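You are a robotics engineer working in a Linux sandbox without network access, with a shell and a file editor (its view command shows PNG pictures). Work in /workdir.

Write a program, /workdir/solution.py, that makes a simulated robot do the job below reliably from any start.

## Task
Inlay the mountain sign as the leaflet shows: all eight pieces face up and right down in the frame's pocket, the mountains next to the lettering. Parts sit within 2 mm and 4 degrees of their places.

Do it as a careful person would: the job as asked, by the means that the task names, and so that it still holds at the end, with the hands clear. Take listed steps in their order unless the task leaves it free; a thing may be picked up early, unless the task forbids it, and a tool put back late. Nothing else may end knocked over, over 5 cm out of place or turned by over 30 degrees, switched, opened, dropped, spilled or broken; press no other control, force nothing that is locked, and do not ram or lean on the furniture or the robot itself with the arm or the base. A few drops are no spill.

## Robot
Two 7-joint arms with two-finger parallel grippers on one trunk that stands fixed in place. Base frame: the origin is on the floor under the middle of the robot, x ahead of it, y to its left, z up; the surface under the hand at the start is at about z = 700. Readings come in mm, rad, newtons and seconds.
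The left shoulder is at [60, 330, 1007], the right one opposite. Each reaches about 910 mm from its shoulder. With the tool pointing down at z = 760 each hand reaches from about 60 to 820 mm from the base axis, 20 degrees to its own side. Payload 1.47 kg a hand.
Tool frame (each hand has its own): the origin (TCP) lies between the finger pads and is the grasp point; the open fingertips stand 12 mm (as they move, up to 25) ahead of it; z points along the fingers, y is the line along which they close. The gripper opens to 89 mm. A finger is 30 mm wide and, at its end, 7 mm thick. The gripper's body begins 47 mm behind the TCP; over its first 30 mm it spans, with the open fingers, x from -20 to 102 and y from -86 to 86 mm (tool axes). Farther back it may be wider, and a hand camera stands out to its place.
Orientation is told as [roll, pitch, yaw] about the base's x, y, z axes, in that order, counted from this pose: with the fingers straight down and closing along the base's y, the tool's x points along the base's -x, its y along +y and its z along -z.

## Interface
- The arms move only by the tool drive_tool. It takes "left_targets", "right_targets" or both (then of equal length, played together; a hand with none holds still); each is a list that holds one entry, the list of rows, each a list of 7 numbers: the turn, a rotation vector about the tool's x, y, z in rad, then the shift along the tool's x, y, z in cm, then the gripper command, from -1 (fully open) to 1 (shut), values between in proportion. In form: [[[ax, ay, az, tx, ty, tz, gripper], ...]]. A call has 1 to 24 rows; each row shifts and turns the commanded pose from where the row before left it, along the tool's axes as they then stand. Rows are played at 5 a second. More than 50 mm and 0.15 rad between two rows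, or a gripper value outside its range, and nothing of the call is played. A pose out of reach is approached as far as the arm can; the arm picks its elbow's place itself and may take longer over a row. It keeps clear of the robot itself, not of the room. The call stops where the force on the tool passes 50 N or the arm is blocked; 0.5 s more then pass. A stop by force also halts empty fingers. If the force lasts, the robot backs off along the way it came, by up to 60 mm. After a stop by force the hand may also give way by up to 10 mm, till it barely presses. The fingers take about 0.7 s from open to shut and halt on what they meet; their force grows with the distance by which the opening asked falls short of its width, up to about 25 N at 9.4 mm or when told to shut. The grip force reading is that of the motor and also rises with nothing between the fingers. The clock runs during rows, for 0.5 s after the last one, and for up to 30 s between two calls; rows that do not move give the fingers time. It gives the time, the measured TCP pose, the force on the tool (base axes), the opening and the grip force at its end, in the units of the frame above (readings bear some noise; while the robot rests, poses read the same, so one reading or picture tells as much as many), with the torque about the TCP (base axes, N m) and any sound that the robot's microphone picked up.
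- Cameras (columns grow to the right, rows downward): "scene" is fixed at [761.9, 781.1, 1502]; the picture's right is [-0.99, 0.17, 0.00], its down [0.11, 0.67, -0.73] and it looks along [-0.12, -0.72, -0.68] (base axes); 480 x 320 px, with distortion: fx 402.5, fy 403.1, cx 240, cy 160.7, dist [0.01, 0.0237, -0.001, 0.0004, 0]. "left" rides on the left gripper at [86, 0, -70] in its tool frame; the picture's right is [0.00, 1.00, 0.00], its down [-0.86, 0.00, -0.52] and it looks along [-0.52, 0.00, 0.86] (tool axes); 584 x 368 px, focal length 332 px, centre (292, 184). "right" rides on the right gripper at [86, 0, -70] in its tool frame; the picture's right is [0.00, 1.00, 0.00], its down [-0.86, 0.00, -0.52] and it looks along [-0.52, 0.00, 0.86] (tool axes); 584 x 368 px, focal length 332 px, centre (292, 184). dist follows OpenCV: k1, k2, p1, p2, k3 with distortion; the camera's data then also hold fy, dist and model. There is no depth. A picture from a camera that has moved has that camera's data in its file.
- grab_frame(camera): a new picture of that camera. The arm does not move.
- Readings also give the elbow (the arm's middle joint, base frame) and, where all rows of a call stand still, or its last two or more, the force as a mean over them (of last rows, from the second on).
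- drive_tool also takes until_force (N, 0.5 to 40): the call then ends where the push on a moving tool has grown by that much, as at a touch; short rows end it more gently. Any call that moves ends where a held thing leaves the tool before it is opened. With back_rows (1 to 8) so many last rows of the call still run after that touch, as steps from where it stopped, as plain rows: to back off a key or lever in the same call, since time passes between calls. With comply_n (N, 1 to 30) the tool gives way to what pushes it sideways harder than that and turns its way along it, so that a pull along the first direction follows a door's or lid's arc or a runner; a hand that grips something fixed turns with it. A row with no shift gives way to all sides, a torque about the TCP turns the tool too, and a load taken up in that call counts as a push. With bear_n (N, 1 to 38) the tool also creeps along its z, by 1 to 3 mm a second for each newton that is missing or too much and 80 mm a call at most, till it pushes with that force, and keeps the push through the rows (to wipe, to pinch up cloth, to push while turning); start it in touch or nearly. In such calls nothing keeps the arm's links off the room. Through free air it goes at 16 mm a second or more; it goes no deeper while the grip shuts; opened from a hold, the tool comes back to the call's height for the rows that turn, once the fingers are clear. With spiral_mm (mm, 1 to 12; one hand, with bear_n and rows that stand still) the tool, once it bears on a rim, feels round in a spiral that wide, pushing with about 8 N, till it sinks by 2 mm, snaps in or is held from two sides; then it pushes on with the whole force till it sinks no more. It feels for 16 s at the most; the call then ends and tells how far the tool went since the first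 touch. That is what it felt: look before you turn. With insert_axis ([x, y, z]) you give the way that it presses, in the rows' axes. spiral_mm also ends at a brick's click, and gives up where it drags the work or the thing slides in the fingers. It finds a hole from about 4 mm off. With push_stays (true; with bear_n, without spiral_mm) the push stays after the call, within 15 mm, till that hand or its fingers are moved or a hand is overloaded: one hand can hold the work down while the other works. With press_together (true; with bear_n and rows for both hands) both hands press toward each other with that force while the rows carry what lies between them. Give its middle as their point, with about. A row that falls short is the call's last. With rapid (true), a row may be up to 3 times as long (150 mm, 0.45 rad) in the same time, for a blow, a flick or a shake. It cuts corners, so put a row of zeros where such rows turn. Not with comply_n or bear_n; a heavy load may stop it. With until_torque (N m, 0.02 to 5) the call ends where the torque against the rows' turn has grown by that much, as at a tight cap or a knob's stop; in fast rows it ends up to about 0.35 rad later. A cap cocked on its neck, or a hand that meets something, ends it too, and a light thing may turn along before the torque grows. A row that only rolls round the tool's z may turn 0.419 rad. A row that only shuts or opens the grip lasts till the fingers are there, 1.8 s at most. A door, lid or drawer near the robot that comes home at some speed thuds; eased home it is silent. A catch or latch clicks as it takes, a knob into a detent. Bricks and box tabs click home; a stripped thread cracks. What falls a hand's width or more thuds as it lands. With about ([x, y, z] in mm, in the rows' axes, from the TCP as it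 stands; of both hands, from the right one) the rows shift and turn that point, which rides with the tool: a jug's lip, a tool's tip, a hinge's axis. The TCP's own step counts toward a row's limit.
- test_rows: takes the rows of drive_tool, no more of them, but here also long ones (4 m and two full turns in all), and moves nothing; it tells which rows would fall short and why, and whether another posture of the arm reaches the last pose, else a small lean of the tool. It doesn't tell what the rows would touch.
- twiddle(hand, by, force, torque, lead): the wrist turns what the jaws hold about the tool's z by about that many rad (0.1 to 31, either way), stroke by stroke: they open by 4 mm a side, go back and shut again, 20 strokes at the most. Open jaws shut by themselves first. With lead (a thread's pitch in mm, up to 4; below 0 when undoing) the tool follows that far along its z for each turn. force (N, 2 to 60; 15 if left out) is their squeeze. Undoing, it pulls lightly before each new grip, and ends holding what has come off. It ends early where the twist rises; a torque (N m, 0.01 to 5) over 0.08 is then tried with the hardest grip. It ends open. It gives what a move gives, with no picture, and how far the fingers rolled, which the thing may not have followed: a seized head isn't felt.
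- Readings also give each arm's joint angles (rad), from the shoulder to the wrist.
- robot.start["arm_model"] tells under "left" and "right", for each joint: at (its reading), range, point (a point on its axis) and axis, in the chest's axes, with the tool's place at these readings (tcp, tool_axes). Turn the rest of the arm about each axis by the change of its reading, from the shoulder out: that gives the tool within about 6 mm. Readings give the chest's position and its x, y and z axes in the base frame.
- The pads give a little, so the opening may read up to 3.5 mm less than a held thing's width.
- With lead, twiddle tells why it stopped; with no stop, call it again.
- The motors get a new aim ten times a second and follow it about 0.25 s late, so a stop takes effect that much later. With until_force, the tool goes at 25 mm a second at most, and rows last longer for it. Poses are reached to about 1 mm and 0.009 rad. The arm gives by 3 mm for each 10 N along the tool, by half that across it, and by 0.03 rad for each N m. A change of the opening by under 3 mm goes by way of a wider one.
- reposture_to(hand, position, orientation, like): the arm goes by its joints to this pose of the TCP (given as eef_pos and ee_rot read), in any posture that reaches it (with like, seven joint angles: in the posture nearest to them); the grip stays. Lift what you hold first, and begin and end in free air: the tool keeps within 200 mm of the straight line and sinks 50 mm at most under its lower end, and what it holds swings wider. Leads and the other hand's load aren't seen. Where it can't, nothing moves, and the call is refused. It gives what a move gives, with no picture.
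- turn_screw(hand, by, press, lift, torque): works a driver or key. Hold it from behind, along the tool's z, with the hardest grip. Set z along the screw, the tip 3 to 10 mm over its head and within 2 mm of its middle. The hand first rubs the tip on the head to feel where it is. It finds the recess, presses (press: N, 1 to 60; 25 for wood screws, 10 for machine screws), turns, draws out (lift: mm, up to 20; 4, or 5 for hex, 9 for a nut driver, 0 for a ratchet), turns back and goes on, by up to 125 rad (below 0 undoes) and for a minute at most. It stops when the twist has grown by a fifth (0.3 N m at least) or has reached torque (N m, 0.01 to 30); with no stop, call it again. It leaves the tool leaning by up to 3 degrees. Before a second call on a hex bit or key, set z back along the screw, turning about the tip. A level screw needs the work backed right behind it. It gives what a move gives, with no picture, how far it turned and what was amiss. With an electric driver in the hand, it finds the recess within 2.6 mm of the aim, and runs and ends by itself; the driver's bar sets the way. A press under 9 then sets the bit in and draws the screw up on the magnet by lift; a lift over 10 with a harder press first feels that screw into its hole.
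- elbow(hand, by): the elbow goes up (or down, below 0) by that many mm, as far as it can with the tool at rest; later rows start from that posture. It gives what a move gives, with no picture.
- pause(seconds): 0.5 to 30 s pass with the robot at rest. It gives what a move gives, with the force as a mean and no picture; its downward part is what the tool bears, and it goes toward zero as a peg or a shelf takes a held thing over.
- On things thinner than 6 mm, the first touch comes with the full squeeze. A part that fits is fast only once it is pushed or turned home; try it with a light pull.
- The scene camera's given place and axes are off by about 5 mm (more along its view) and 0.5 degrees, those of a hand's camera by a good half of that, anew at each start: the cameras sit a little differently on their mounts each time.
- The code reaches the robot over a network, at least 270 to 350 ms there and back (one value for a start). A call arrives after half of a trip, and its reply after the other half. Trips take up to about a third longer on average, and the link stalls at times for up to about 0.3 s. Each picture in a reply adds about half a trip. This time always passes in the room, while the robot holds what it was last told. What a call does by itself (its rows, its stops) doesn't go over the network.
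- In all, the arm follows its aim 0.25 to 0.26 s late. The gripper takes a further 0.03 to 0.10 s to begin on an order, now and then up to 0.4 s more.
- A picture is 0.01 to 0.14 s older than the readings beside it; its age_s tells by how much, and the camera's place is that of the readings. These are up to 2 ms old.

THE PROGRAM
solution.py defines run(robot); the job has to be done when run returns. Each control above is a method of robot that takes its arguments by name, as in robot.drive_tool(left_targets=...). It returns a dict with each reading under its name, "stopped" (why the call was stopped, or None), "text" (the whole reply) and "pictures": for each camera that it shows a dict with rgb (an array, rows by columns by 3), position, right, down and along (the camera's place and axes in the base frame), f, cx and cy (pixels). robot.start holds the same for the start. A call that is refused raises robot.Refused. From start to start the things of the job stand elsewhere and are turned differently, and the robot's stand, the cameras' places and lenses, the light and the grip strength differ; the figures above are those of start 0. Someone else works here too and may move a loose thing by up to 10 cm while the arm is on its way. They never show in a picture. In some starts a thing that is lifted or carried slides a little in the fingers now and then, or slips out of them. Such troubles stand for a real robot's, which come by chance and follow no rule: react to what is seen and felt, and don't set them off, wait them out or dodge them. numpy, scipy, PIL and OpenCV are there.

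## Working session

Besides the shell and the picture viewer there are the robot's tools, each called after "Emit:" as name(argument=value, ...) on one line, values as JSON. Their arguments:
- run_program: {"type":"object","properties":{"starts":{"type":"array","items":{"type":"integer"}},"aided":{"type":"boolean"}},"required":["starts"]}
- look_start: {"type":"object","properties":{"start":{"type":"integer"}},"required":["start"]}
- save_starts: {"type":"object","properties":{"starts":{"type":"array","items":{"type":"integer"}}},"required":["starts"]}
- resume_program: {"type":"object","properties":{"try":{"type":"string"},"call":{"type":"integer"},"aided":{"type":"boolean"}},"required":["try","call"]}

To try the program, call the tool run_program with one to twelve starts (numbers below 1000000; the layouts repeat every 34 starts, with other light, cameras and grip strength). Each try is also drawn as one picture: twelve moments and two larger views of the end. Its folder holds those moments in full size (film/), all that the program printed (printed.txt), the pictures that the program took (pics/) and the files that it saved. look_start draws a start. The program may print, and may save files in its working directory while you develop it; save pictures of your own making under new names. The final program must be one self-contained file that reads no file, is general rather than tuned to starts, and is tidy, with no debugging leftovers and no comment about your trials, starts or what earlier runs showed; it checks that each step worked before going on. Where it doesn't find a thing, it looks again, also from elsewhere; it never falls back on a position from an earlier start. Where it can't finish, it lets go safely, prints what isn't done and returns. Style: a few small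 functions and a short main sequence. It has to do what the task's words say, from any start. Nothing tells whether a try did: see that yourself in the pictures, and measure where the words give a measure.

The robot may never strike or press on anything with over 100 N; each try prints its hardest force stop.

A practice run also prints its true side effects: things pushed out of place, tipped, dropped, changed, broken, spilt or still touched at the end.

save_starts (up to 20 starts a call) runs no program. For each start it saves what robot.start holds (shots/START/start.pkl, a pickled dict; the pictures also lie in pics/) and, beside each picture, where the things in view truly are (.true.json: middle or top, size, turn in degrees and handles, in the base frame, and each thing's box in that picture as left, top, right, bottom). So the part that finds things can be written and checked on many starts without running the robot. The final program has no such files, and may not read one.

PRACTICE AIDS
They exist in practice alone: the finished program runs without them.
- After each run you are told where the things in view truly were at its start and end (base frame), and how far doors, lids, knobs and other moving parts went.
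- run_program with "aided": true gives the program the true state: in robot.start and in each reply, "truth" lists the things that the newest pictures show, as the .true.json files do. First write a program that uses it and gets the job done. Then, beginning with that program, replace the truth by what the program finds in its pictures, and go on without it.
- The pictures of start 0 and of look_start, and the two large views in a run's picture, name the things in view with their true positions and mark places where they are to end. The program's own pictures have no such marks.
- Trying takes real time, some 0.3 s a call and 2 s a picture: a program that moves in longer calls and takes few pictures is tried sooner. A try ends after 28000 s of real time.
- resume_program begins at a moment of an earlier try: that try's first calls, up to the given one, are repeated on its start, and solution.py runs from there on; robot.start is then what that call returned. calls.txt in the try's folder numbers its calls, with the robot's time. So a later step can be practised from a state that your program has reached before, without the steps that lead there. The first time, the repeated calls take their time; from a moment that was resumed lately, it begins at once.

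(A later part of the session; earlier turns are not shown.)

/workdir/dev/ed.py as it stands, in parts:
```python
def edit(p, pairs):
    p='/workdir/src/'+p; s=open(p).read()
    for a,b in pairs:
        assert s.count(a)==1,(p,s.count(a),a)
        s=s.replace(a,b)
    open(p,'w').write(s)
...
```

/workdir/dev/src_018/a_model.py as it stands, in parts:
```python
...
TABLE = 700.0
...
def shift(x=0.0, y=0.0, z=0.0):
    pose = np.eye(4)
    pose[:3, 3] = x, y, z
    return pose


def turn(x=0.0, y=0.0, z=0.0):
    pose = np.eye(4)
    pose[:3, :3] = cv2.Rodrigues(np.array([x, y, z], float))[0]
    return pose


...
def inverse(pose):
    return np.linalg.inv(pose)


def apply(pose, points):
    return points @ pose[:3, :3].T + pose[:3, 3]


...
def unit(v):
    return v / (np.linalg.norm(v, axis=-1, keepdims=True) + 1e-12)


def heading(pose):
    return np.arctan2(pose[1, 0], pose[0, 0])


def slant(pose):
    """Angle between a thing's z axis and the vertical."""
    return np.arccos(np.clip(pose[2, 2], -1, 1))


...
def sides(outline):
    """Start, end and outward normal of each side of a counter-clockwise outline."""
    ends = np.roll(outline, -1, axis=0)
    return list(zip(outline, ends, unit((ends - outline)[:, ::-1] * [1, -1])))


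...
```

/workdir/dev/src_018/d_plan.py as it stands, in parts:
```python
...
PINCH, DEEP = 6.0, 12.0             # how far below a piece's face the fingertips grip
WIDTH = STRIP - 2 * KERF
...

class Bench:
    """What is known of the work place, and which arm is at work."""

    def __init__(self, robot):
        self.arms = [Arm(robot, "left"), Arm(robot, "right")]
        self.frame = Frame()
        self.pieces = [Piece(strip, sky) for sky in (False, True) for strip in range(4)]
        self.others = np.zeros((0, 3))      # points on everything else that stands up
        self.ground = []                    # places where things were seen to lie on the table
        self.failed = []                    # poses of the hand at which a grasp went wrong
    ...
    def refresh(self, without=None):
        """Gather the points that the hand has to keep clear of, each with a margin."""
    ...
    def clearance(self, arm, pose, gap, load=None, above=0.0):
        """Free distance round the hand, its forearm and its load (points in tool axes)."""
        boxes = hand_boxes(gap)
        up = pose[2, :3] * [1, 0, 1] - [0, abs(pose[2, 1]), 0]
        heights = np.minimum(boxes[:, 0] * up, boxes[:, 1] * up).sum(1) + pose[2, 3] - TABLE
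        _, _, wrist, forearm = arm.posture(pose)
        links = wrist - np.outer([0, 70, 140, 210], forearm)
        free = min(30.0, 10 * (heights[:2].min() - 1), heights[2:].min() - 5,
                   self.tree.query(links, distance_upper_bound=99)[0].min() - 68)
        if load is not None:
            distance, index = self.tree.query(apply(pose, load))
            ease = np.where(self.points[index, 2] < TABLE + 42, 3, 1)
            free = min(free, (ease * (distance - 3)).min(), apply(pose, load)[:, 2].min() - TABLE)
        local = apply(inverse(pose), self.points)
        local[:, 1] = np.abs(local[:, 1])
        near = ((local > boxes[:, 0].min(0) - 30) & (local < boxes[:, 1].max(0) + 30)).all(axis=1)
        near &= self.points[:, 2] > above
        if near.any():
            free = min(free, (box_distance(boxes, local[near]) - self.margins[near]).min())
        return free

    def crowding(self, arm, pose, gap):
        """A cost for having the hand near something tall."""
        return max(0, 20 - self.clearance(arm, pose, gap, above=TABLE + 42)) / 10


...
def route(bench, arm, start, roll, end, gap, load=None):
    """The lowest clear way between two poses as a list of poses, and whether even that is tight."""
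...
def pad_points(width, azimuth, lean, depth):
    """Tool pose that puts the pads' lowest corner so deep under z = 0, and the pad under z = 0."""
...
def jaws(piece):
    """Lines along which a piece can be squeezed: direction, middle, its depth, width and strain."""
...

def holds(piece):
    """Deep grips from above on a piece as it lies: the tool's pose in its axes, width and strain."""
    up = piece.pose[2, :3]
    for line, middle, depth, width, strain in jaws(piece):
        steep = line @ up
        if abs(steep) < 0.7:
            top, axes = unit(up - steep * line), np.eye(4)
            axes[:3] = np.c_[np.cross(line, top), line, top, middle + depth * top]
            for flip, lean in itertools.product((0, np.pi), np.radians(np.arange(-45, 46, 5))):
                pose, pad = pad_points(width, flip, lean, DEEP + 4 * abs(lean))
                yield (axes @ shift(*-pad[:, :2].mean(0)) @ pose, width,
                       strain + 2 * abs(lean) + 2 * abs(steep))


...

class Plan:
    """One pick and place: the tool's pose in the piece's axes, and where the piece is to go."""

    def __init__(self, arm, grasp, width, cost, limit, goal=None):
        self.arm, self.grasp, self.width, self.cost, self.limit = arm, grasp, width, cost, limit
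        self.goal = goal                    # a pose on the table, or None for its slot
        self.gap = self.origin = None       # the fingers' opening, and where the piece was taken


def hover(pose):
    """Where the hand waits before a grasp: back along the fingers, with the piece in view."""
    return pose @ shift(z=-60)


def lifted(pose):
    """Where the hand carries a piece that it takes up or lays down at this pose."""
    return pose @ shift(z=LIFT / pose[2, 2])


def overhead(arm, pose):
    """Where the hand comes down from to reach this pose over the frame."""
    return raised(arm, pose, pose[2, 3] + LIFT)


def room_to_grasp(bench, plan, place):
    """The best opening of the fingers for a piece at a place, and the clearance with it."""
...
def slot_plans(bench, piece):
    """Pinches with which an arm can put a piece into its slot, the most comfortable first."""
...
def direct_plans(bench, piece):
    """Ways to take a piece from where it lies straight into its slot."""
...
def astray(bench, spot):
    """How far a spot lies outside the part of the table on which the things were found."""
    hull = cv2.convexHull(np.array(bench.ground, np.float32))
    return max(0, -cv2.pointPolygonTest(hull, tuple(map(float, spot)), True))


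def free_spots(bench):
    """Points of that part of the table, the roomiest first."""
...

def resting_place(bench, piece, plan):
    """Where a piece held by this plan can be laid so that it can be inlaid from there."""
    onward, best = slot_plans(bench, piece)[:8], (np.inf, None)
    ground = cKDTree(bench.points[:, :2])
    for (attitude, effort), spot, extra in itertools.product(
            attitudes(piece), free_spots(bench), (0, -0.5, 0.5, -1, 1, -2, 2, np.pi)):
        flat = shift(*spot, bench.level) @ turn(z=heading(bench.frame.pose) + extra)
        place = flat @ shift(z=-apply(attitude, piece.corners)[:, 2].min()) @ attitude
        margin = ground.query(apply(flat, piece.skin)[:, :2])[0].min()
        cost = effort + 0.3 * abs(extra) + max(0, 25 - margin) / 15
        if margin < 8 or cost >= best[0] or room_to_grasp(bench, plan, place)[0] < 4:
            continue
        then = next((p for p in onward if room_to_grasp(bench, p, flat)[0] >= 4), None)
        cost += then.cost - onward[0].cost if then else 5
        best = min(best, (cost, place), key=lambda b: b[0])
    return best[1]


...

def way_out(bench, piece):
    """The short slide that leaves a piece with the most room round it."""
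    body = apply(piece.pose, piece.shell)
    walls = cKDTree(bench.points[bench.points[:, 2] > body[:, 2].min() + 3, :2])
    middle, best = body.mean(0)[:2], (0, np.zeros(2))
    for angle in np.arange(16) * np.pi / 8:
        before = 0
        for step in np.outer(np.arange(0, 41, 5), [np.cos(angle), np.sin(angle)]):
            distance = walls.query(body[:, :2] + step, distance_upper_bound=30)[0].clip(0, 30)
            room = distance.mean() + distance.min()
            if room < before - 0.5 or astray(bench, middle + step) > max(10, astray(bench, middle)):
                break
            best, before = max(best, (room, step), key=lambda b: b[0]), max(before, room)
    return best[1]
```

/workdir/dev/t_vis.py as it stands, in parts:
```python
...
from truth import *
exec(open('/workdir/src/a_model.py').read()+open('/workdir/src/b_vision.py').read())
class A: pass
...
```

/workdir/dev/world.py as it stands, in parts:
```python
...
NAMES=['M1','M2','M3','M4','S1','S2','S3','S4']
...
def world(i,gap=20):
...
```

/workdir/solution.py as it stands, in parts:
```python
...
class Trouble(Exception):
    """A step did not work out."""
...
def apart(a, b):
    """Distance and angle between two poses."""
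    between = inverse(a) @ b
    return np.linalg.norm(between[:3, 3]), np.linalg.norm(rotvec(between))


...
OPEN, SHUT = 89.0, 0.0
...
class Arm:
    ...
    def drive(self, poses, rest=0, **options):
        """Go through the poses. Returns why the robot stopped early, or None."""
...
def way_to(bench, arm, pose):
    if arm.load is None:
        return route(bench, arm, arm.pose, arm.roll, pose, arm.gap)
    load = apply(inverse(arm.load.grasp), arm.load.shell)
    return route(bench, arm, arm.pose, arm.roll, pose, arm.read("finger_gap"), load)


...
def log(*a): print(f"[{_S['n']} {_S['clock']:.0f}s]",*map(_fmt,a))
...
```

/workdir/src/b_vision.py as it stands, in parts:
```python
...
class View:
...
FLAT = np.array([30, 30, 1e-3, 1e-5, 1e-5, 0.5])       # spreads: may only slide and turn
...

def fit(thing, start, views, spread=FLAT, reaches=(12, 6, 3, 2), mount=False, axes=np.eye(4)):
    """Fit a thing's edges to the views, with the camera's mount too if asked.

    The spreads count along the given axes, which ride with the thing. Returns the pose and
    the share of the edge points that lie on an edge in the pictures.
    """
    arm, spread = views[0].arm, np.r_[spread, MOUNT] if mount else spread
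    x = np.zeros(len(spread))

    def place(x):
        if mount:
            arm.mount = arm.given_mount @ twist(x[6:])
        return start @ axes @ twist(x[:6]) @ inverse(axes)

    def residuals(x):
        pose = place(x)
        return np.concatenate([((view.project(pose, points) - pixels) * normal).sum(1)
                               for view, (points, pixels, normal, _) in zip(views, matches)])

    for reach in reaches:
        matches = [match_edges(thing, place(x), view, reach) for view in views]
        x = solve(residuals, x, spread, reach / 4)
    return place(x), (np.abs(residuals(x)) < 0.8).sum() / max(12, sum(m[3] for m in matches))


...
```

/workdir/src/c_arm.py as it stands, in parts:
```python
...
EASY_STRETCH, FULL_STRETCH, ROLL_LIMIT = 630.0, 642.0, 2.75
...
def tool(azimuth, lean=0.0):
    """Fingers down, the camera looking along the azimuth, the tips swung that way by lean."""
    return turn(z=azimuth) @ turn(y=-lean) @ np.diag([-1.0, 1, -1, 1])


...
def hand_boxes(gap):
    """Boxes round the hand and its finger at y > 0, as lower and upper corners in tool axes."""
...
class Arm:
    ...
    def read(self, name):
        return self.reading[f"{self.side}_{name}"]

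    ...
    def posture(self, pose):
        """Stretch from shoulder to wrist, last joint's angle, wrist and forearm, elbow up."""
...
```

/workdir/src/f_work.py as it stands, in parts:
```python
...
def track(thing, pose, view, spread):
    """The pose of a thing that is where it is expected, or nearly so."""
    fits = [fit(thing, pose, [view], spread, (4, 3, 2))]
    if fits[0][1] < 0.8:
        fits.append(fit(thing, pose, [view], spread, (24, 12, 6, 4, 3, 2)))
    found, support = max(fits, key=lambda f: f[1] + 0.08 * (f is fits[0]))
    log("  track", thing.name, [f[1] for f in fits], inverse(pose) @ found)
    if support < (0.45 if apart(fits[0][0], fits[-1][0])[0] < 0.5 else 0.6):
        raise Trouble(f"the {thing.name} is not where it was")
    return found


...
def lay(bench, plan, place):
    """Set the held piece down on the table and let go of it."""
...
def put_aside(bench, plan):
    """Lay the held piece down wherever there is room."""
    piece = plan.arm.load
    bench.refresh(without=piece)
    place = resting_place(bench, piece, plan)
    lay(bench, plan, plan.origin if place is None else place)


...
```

```bash
cd /workdir && cp -r src dev/src_025 && cat dev/ed.py && cat > /tmp/e1.py <<'EOF'
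exec(open('/workdir/dev/ed.py').read())
import re
s=open('/workdir/src/d_plan.py').read()
def rep(a,b):
    global s
    assert s.count(a)==1,(s.count(a),a)
    s=s.replace(a,b)
def span(a,b,new):
    global s
    i=s.index(a); j=s.index(b,i); s=s[:i]+new+s[j:]
rep('''        boxes = hand_boxes(gap)
        up = pose[2, :3] * [1, 0, 1] - [0, abs(pose[2, 1]), 0]
        heights = np.minimum(boxes[:, 0] * up, boxes[:, 1] * up).sum(1) + pose[2, 3] - TABLE
        _, _, wrist, forearm = arm.posture(pose)
        links = wrist - np.outer([0, 70, 140, 210], forearm)
        free = min(30.0, 10 * (heights[:2].min() - 1), heights[2:].min() - 5,
''','''        boxes = hand_boxes(gap)
        _, _, wrist, forearm = arm.posture(pose)
        links = wrist - np.outer([0, 70, 140, 210], forearm)
        free = min(30.0, over_table(pose, boxes),
''')
rep('''class Bench:
''','''def over_table(pose, boxes):
    """The hand's clearance over the table, which the fingers may come much nearer."""
    up = pose[2, :3] * [1, 0, 1] - [0, abs(pose[2, 1]), 0]
    heights = np.minimum(boxes[:, 0] * up, boxes[:, 1] * up).sum(1) + pose[2, 3] - TABLE
    return min(10 * (heights[:2].min() - 1), heights[2:].min() - 5)


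class Bench:
''')
span('def holds(piece):','class Plan:','''def holds(piece, up):
    """Deep grips from above on a piece: the tool's pose in its axes, width and strain."""
    for line, middle, depth, width, strain in jaws(piece):
        steep = line @ up
        if abs(steep) < 0.7:
            top, axes = unit(up - steep * line), np.eye(4)
            axes[:3] = np.c_[np.cross(line, top), line, top, middle + depth * top]
            for flip, lean in itertools.product((0, np.pi), np.radians(np.arange(-45, 61, 5))):
                pose, pad = pad_points(width, flip, lean, DEEP + 4 * abs(lean))
                yield (axes @ shift(*-pad[:, :2].mean(0)) @ pose, width,
                       strain + 2 * abs(lean) + 2 * abs(steep))


def attitudes(piece, pose):
    """How a piece that lies so may be let go on z = 0, in groups that are no worse than that.

    The first group is flat, or leaning so as to fall face up; then on a side; then face down.
    """
    def tipped(angle):
        turns = [turn(-angle * y, angle * x) for _, _, (x, y) in sides(piece.outline)]
        return [shift(z=-apply(t, piece.corners)[:, 2].min()) @ t for t in turns]

    groups = [[np.eye(4)] + tipped(0.7) * int(slant(pose) > 0.3), tipped(np.pi / 2), tipped(np.pi)[:1]]
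    return groups[:1 + round(slant(pose) / (np.pi / 2))]


''')
span('def resting_place(','def way_out(','''def table_plans(bench, piece, pose, group):
    """Holds on a piece that lies so, each with an attitude to let go in as its goal, cheapest first."""
    plans = []
    for (grasp, width, strain), attitude in itertools.product(holds(piece, pose[2, :3]), group):
        take, leave, boxes = pose @ grasp, shift(z=TABLE) @ attitude @ grasp, hand_boxes(width + 7)
        if leave[2, 2] < -0.48 and over_table(take, boxes) > 0 and over_table(leave, boxes) >= 4:
            cost = strain + 3 * (0 < slant(attitude) < 1) + 3 * max(0, leave[2, 2] + 0.7)
            plans += [Plan(arm, grasp, width, cost, FULL_STRETCH, attitude) for arm in bench.arms]
    return sorted(plans, key=lambda p: p.cost)


def resting_place(bench, piece, plan, attitude):
    """Where a piece held by this plan can be let go in this attitude, and be taken on from there."""
    if slant(attitude) < 1:
        rest, onward = np.eye(4), slot_plans(bench, piece)[:8]
    else:
        better = attitudes(piece, attitude)[-2]
        rest, onward = attitude, table_plans(bench, piece, shift(z=TABLE) @ attitude, better)[:16]
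    ground, best = cKDTree(bench.points[:, :2]), (np.inf, None)
    for spot, extra in itertools.product(free_spots(bench), (0, -0.5, 0.5, -1, 1, -2, 2, np.pi)):
        base = shift(*spot, bench.level) @ turn(z=heading(bench.frame.pose) + extra)
        margin = ground.query(apply(base @ rest, piece.shell)[:, :2])[0].min()
        cost = 0.3 * abs(extra) * (slant(rest) == 0) + max(0, 25 - margin) / 15
        if margin < 8 or cost >= best[0] or room_to_grasp(bench, plan, base @ attitude)[0] < 4:
            continue
        then = next((p for p in onward if room_to_grasp(bench, p, base @ rest)[0] >= 4), None)
        cost += then.cost - onward[0].cost if then else 5
        best = min(best, (cost, base @ attitude), key=lambda b: b[0])
    return best[1]


def fetch_plans(bench, piece):
    """Ways to bring a piece from an awkward place to a better one on the table."""
    for group in attitudes(piece, piece.pose):
        plans = []
        for plan in table_plans(bench, piece, piece.pose, group):
            arm, take = plan.arm, piece.pose @ plan.grasp
            free, plan.gap = room_to_grasp(bench, plan, piece.pose)
            if free > 0:
                plan.cost += (max(0, 6 - free) / 2 + 0.3 * (arm is not bench.active)
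                              + bench.crowding(arm, take, plan.gap) / 2
                              + max(0, arm.posture(take)[0] - 615) / 30)
                plans.append(plan)
        for plan in sorted(plans, key=lambda p: p.cost)[:15]:
            plan.goal = resting_place(bench, piece, plan, plan.goal)
            if plan.goal is not None:
                yield plan


''')
open('/workdir/src/d_plan.py','w').write(s)
s=open('/workdir/src/f_work.py').read()
rep('''    place = resting_place(bench, piece, plan)
    lay(bench, plan, plan.origin if place is None else place)
''','''    places = (resting_place(bench, piece, plan, attitude)
              for group in attitudes(piece, plan.origin) for attitude in group)
    lay(bench, plan, next((place for place in places if place is not None), plan.origin))
''')
rep('''    fits = [fit(thing, pose, [view], spread, (4, 3, 2))]
    if fits[0][1] < 0.8:
        fits.append(fit(thing, pose, [view], spread, (24, 12, 6, 4, 3, 2)))
''','''    fits = [fit(thing, pose, [view], spread, (4, 3, 2), within=1.3)]
    if fits[0][1] < 0.8:
        fits.append(fit(thing, pose, [view], spread, (24, 12, 6, 4, 3, 2), within=1.3))
''')
open('/workdir/src/f_work.py','w').write(s)
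s=open('/workdir/src/b_vision.py').read()
rep('''def fit(thing, start, views, spread=FLAT, reaches=(12, 6, 3, 2), mount=False, axes=np.eye(4)):''',
'''def fit(thing, start, views, spread=FLAT, reaches=(12, 6, 3, 2), mount=False, axes=np.eye(4),
        within=0.8):''')
rep('''    the share of the edge points that lie on an edge in the pictures.''','''    the share of the edge points that lie within so many pixels of an edge in the pictures.''')
rep('''(np.abs(residuals(x)) < 0.8).sum()''','''(np.abs(residuals(x)) < within).sum()''')
open('/workdir/src/b_vision.py','w').write(s)
EOF
python3 /tmp/e1.py && python3 - <<'EOF'
exec(open('/workdir/dev/off.py').read())
for lean in (-.6,.6):
    p=shift(z=720)@tool(0,lean); print(lean, over_table(p,hand_boxes(40)))
EOF
```

```text
def edit(p, pairs):
    p='/workdir/src/'+p; s=open(p).read()
    for a,b in pairs:
        assert s.count(a)==1,(p,s.count(a),a)
        s=s.replace(a,b)
    open(p,'w').write(s)
def between(p,a,b):
    s=open('/workdir/src/'+p).read(); i=s.index(a); return s[i:s.index(b,i)]
-0.6 -97.63628291719897
0.6 -97.63628291719897
```

```bash
cd /workdir && sed -i 's/np.radians(np.arange(-45, 61, 5))/np.radians(np.arange(-60, 46, 5))/' src/d_plan.py && cat > dev/t22.py <<'EOF'
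exec(open('/workdir/dev/world.py').read())
# dry run of the planner for turned-over pieces
def lean(p): return round(np.degrees(np.arctan2(p[2,0],-p[2,2])))
def choose(b,piece):
    skipped=0
    for p in itertools.chain(direct_plans(b,piece)[:6],fetch_plans(b,piece)):
        arm=p.arm; take=piece.pose@p.grasp
        leave=(b.frame.pose@piece.slot if p.goal is None else p.goal)@p.grasp
        arrive=overhead(arm,leave) if p.goal is None else lifted(leave)
        s=shift(*b.frame.pose[:2,3],800)@tool(-.6)
        come,t1=route(b,arm,s,arm.posture(s)[1],hover(take),p.gap)
        carry,t2=route(b,arm,lifted(take),arm.posture(take)[1],arrive,p.width,apply(inverse(p.grasp),piece.shell))
        if t1 or t2: skipped+=1; continue
        return p,take,leave,carry,skipped
    return None,None,None,None,skipped
for seed in range(int(sys.argv[1]),int(sys.argv[2])):
    rng=np.random.default_rng(seed); i=seed%24
    b=world(i); k=rng.integers(8); piece=b.pieces[k]
    for p in b.pieces[:k]: p.inlaid=True
    b.refresh(without=piece)
    groups=attitudes(piece,turn(x=np.pi)); q=1+(rng.random()<.6); att=groups[q][rng.integers(len(groups[q]))]
    home=piece.pose[:2,3]
    for _ in range(999):
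        spot=home+(b.frame.pose[:2,3]-home)*rng.random()+rng.normal(size=2)*25
        pose=shift(*spot,700)@turn(z=rng.random()*7)@att
        if b.tree.query(apply(pose,piece.shell))[0].min()>3 and b.relief.depth(apply(pose,piece.shell)).max()<1 and astray(b,spot)<20: break
    piece.pose=pose; out=[f'{seed} L{i} {NAMES[k]} q{q} at {spot.round()} gap {b.tree.query(apply(pose,piece.shell))[0].min():.0f}']
    for rep in range(6):
        t=time.time(); plan,take,leave,carry,skipped=choose(b,piece)
        if plan is None:
            step=way_out(b,piece); out.append(f'NONE nudge {step.round()} {time.time()-t:.0f}s'); piece.pose=shift(*step)@piece.pose; continue
        b.active=plan.arm
        out.append(f"{plan.arm.side[0].upper()} w{plan.width:.0f} l{lean(take)}>{lean(leave)} c{plan.cost:.1f} z{max(q[2,3] for q in carry):.0f} "+('slot' if plan.goal is None else f'{np.degrees(slant(plan.goal)):.0f}deg')+(f' skip{skipped}' if skipped else '')+f' {time.time()-t:.0f}s')
        if plan.goal is None: break
        piece.pose=plan.goal
        if slant(plan.goal)<1:
            ax=unit(np.cross(plan.goal[:3,2],[0,0,1]))*slant(plan.goal); r=turn(*ax)@plan.goal
            piece.pose=shift(*plan.goal[:2,3],700)@turn(z=heading(r))
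    print(' | '.join(out),flush=True)
EOF
(timeout 560 python3 dev/t22.py 0 12 > dev/o1.txt 2>&1 &  timeout 560 python3 dev/t22.py 12 24 > dev/o2.txt 2>&1; wait); cat dev/o1.txt dev/o2.txt
```

```text
0 L0 S3 q2 at [658.  15.] gap 33 | R w40 l-30>60 c1.8 z766 90deg 1s | R w18 l5>5 c3.3 z790 40deg 1s | R w40 l0>0 c0.0 z783 slot 0s
1 L1 M4 q1 at [ 746. -168.] gap 18 | R w24 l0>0 c3.3 z854 40deg 1s | R w40 l0>0 c0.0 z789 slot 0s
2 L2 S3 q2 at [709. -49.] gap 19 | R w59 l-30>60 c5.4 z776 90deg 1s | L w18 l0>0 c3.5 z787 40deg 1s | R w40 l0>0 c0.4 z783 slot 0s
3 L3 S3 q2 at [686.  37.] gap 9 | L w40 l55>-35 c2.2 z1000 90deg 4s | L w40 l0>50 c3.2 z909 40deg skip2 9s | R w40 l0>0 c0.4 z783 slot 0s
4 L4 S2 q2 at [660. 159.] gap 63 | L w40 l0>0 c0.3 z764 180deg 3s | L w40 l-30>60 c1.8 z766 90deg 1s | L w40 l0>50 c3.2 z847 40deg skip2 11s | L w40 l-20>-20 c4.1 z786 slot 0s
5 L5 S2 q1 at [645. 155.] gap 13 | L w18 l0>0 c3.5 z787 40deg 1s | R w40 l0>0 c0.4 z783 slot 0s
6 L6 M4 q2 at [ 801. -151.] gap 19 | R w66 l50>-40 c3.2 z811 90deg 1s | R w24 l0>0 c3.2 z788 40deg 1s | R w40 l0>0 c0.0 z789 slot 0s
7 L7 S4 q1 at [544.  26.] gap 35 | R w18 l0>0 c3.2 z794 40deg 1s | R w40 l0>0 c0.1 z783 slot 0s
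8 L8 S2 q1 at [560. 435.] gap 27 | L w18 l0>0 c3.2 z783 40deg 0s | L w40 l0>0 c0.5 z783 slot 0s
9 L9 M4 q2 at [766.  58.] gap 40 | L w66 l55>-35 c6.2 z805 90deg 1s | L w24 l0>0 c3.2 z787 40deg 1s | L w40 l0>0 c0.0 z789 slot 0s
10 L10 S3 q2 at [676. 472.] gap 15 | L w59 l-35>55 c4.9 z776 90deg 1s | L w18 l0>0 c3.2 z786 40deg 1s | L w40 l0>0 c0.0 z783 slot 0s
11 L11 M2 q2 at [651.  93.] gap 54 | R w40 l-30>60 c1.6 z832 90deg 1s | L w24 l0>0 c3.5 z796 40deg 1s | R w40 l0>0 c0.4 z789 slot 0s
12 L12 S1 q1 at [ 477. -107.] gap 48 | R w18 l0>0 c3.2 z788 40deg 1s | R w40 l0>0 c0.0 z783 slot 0s
13 L13 S4 q1 at [560. -30.] gap 28 | L w18 l0>0 c3.5 z787 40deg skip6 34s | R w40 l0>0 c0.4 z783 slot 0s
14 L14 M2 q2 at [549.  85.] gap 34 | R w40 l-30>60 c1.6 z772 90deg 2s | R w24 l0>0 c3.2 z796 40deg 2s | R w40 l0>0 c0.0 z789 slot 0s
15 L15 S4 q1 at [522.   7.] gap 33 | R w18 l0>0 c3.2 z795 40deg 1s | R w40 l0>0 c0.0 z783 slot 0s
16 L16 S1 q2 at [ 486. -146.] gap 19 | L w40 l-30>60 c2.2 z896 90deg 1s | L w18 l0>0 c3.2 z993 40deg 3s | R w40 l-8>-8 c1.5 z784 slot 0s
17 L17 S2 q2 at [646. 131.] gap 88 | L w40 l-30>60 c2.1 z766 90deg 0s | L w18 l0>0 c3.2 z929 40deg 1s | R w40 l0>0 c0.4 z783 slot 0s
18 L18 S4 q1 at [587. 119.] gap 51 | R w18 l0>0 c3.2 z783 40deg 0s | R w40 l4>4 c1.6 z784 slot 0s
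19 L19 S1 q1 at [409. -92.] gap 32 | R w18 l0>0 c3.2 z788 40deg 1s | R w40 l0>0 c0.0 z783 slot 0s
20 L20 S4 q2 at [584.  10.] gap 31 | L w40 l-30>60 c2.1 z767 90deg 0s | L w40 l0>50 c3.2 z863 40deg skip2 10s | R w40 l0>0 c0.4 z783 slot 0s
21 L21 M3 q1 at [337. 237.] gap 9 | R w24 l0>0 c3.5 z787 40deg 1s | L w40 l0>0 c0.4 z789 slot 0s
22 L22 S3 q2 at [735. 128.] gap 35 | R w40 l50>-40 c2.3 z777 90deg 1s | L w40 l0>50 c3.5 z779 40deg skip2 14s | R w40 l0>0 c0.4 z783 slot 0s
23 L23 M1 q1 at [ 408. -168.] gap 19 | R w24 l0>0 c3.2 z785 40deg 0s | R w40 l0>0 c0.0 z789 slot 0s
```

```bash
cd /workdir && cat > /tmp/e2.py <<'EOF'
exec(open('/workdir/dev/ed.py').read())
edit('d_plan.py',[('''    for spot, extra in itertools.product(free_spots(bench), (0, -0.5, 0.5, -1, 1, -2, 2, np.pi)):
''','''    for spot, extra in itertools.product(free_spots(bench), sorted(np.arange(-5, 7) * np.pi / 6, key=abs)):
'''),('''        cost = 0.3 * abs(extra) * (slant(rest) == 0) + max(0, 25 - margin) / 15
''','''        way = apart(piece.pose @ plan.grasp, base @ attitude @ plan.grasp)
        cost = max(0, 25 - margin) / 15 + (np.dot(way, (0.004, 0.5)) if slant(attitude) else 0.3 * abs(extra))
''')])
EOF
python3 /tmp/e2.py; cat build.sh; cat > dev/main_xdrop.py <<'EOF'

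# ---- practice only: let go of pieces on their way, to try the recovery
_insert=insert; _R={'drops':{}}
def insert(bench,arm):
    piece=arm.load
    rng=_R.setdefault('rng',np.random.default_rng(int(abs(bench.frame.pose[0,3]*1000))%9973))
    n=_R['drops'].get(piece.name,0)
    if n<1 and rng.random()<0.85:
        _R['drops'][piece.name]=n+1
        end=overhead(arm,bench.frame.pose@piece.slot@piece.grasp)
        path,_=way_to(bench,arm,end)
        rel=[apply(inverse(bench.frame.pose),(p@inverse(piece.grasp))[:3,3]) for p in path]
        over=[k for k,r in enumerate(rel) if abs(r[0])<125 and abs(r[1])<110]
        k=max(0,int(rng.choice(over))-1)
        k0=max(0,k-8)
        if k0: arm.drive(path[:k0])
        rows=arm.rows(path[k0:k+4]+path[k0:k+4][-1:]*2)
        for r in rows[k-k0:]: r[6]=1-2*(WIDTH+12)/OPEN
        arm.reading=arm.robot.drive_tool(**{f"{arm.side}_targets":[rows]})
        log("DROP",piece.name,k,len(path),rel[min(k+1,len(rel)-1)])
        piece.pose=arm.pose@inverse(piece.grasp); piece.pose[2,3]=TABLE; arm.load=None; arm.gap=WIDTH+12
        raise Trouble("let go on purpose")
    return _insert(bench,arm)
EOF
./build.sh; cat dev/main_xdrop.py >> solution.py; python3 -m pyflakes solution.py | head; (timeout 500 python3 dev/t22.py 0 8 > dev/o1.txt 2>&1 &  timeout 500 python3 dev/t22.py 13 21 > dev/o2.txt 2>&1; wait); cat dev/o1.txt dev/o2.txt
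```

```text
#!/bin/sh
cd /workdir; cat src/[a-f]_*.py dev/logpatch.py > solution.py; python3 -m pyflakes solution.py 2>/dev/null; python3 -c "import ast;ast.parse(open('/workdir/solution.py').read())"
0 L0 S3 q2 at [658.  15.] gap 33 | R w40 l-30>60 c1.8 z826 90deg 1s | L w18 l0>0 c3.5 z790 40deg 1s | R w40 l0>0 c0.4 z783 slot 0s
1 L1 M4 q1 at [ 746. -168.] gap 18 | R w24 l0>0 c3.3 z854 40deg 1s | R w40 l0>0 c0.0 z789 slot 0s
2 L2 S3 q2 at [709. -49.] gap 19 | R w59 l-30>60 c5.4 z836 90deg 1s | L w18 l0>0 c3.5 z786 40deg 1s | R w40 l0>0 c0.4 z783 slot 0s
3 L3 S3 q2 at [686.  37.] gap 9 | L w40 l55>-35 c2.2 z825 90deg 1s | L w18 l-10>-10 c3.7 z922 40deg 2s | R w40 l4>4 c0.6 z784 slot 0s
4 L4 S2 q2 at [660. 159.] gap 63 | L w40 l0>0 c0.3 z764 180deg 2s | L w40 l-30>60 c1.8 z766 90deg 1s | L w18 l0>0 c3.2 z788 40deg 1s | R w40 l20>20 c4.0 z839 slot 0s
5 L5 S2 q1 at [645. 155.] gap 13 | L w18 l0>0 c3.5 z787 40deg 1s | L w40 l4>4 c0.4 z784 slot 0s
6 L6 M4 q2 at [ 801. -151.] gap 19 | R w66 l50>-40 c3.2 z977 90deg 8s | R w24 l0>0 c3.2 z918 40deg 4s | R w40 l0>0 c0.0 z789 slot 0s
7 L7 S4 q1 at [544.  26.] gap 35 | R w18 l0>0 c3.2 z960 40deg 7s | R w40 l0>0 c0.1 z783 slot 0s
13 L13 S4 q1 at [560. -30.] gap 28 | R w18 l0>0 c3.2 z865 40deg 1s | R w40 l0>0 c0.0 z783 slot 0s
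14 L14 M2 q2 at [549.  85.] gap 34 | R w40 l-30>60 c1.6 z772 90deg 1s | R w24 l0>0 c3.2 z795 40deg 1s | R w40 l0>0 c0.0 z789 slot 0s
15 L15 S4 q1 at [522.   7.] gap 33 | R w18 l0>0 c3.2 z794 40deg 1s | R w40 l0>0 c0.0 z783 slot 0s
16 L16 S1 q2 at [ 486. -146.] gap 19 | L w40 l-30>60 c2.2 z766 90deg 1s | L w18 l0>0 c3.2 z792 40deg 1s | R w40 l-8>-8 c1.5 z784 slot 0s
17 L17 S2 q2 at [646. 131.] gap 88 | L w40 l-30>60 c2.1 z766 90deg 1s | L w18 l0>0 c3.2 z789 40deg 1s | R w40 l0>0 c0.7 z783 slot 0s
18 L18 S4 q1 at [587. 119.] gap 51 | R w18 l0>0 c3.2 z783 40deg 0s | R w40 l4>4 c1.6 z784 slot 0s
19 L19 S1 q1 at [409. -92.] gap 32 | R w18 l0>0 c3.2 z788 40deg 1s | R w40 l0>0 c0.0 z783 slot 0s
20 L20 S4 q2 at [584.  10.] gap 31 | L w40 l-30>60 c2.1 z767 90deg 1s | L w18 l0>0 c3.2 z795 40deg 1s | R w40 l0>0 c0.4 z783 slot 0s
python3.13: No module named pyflakes
```

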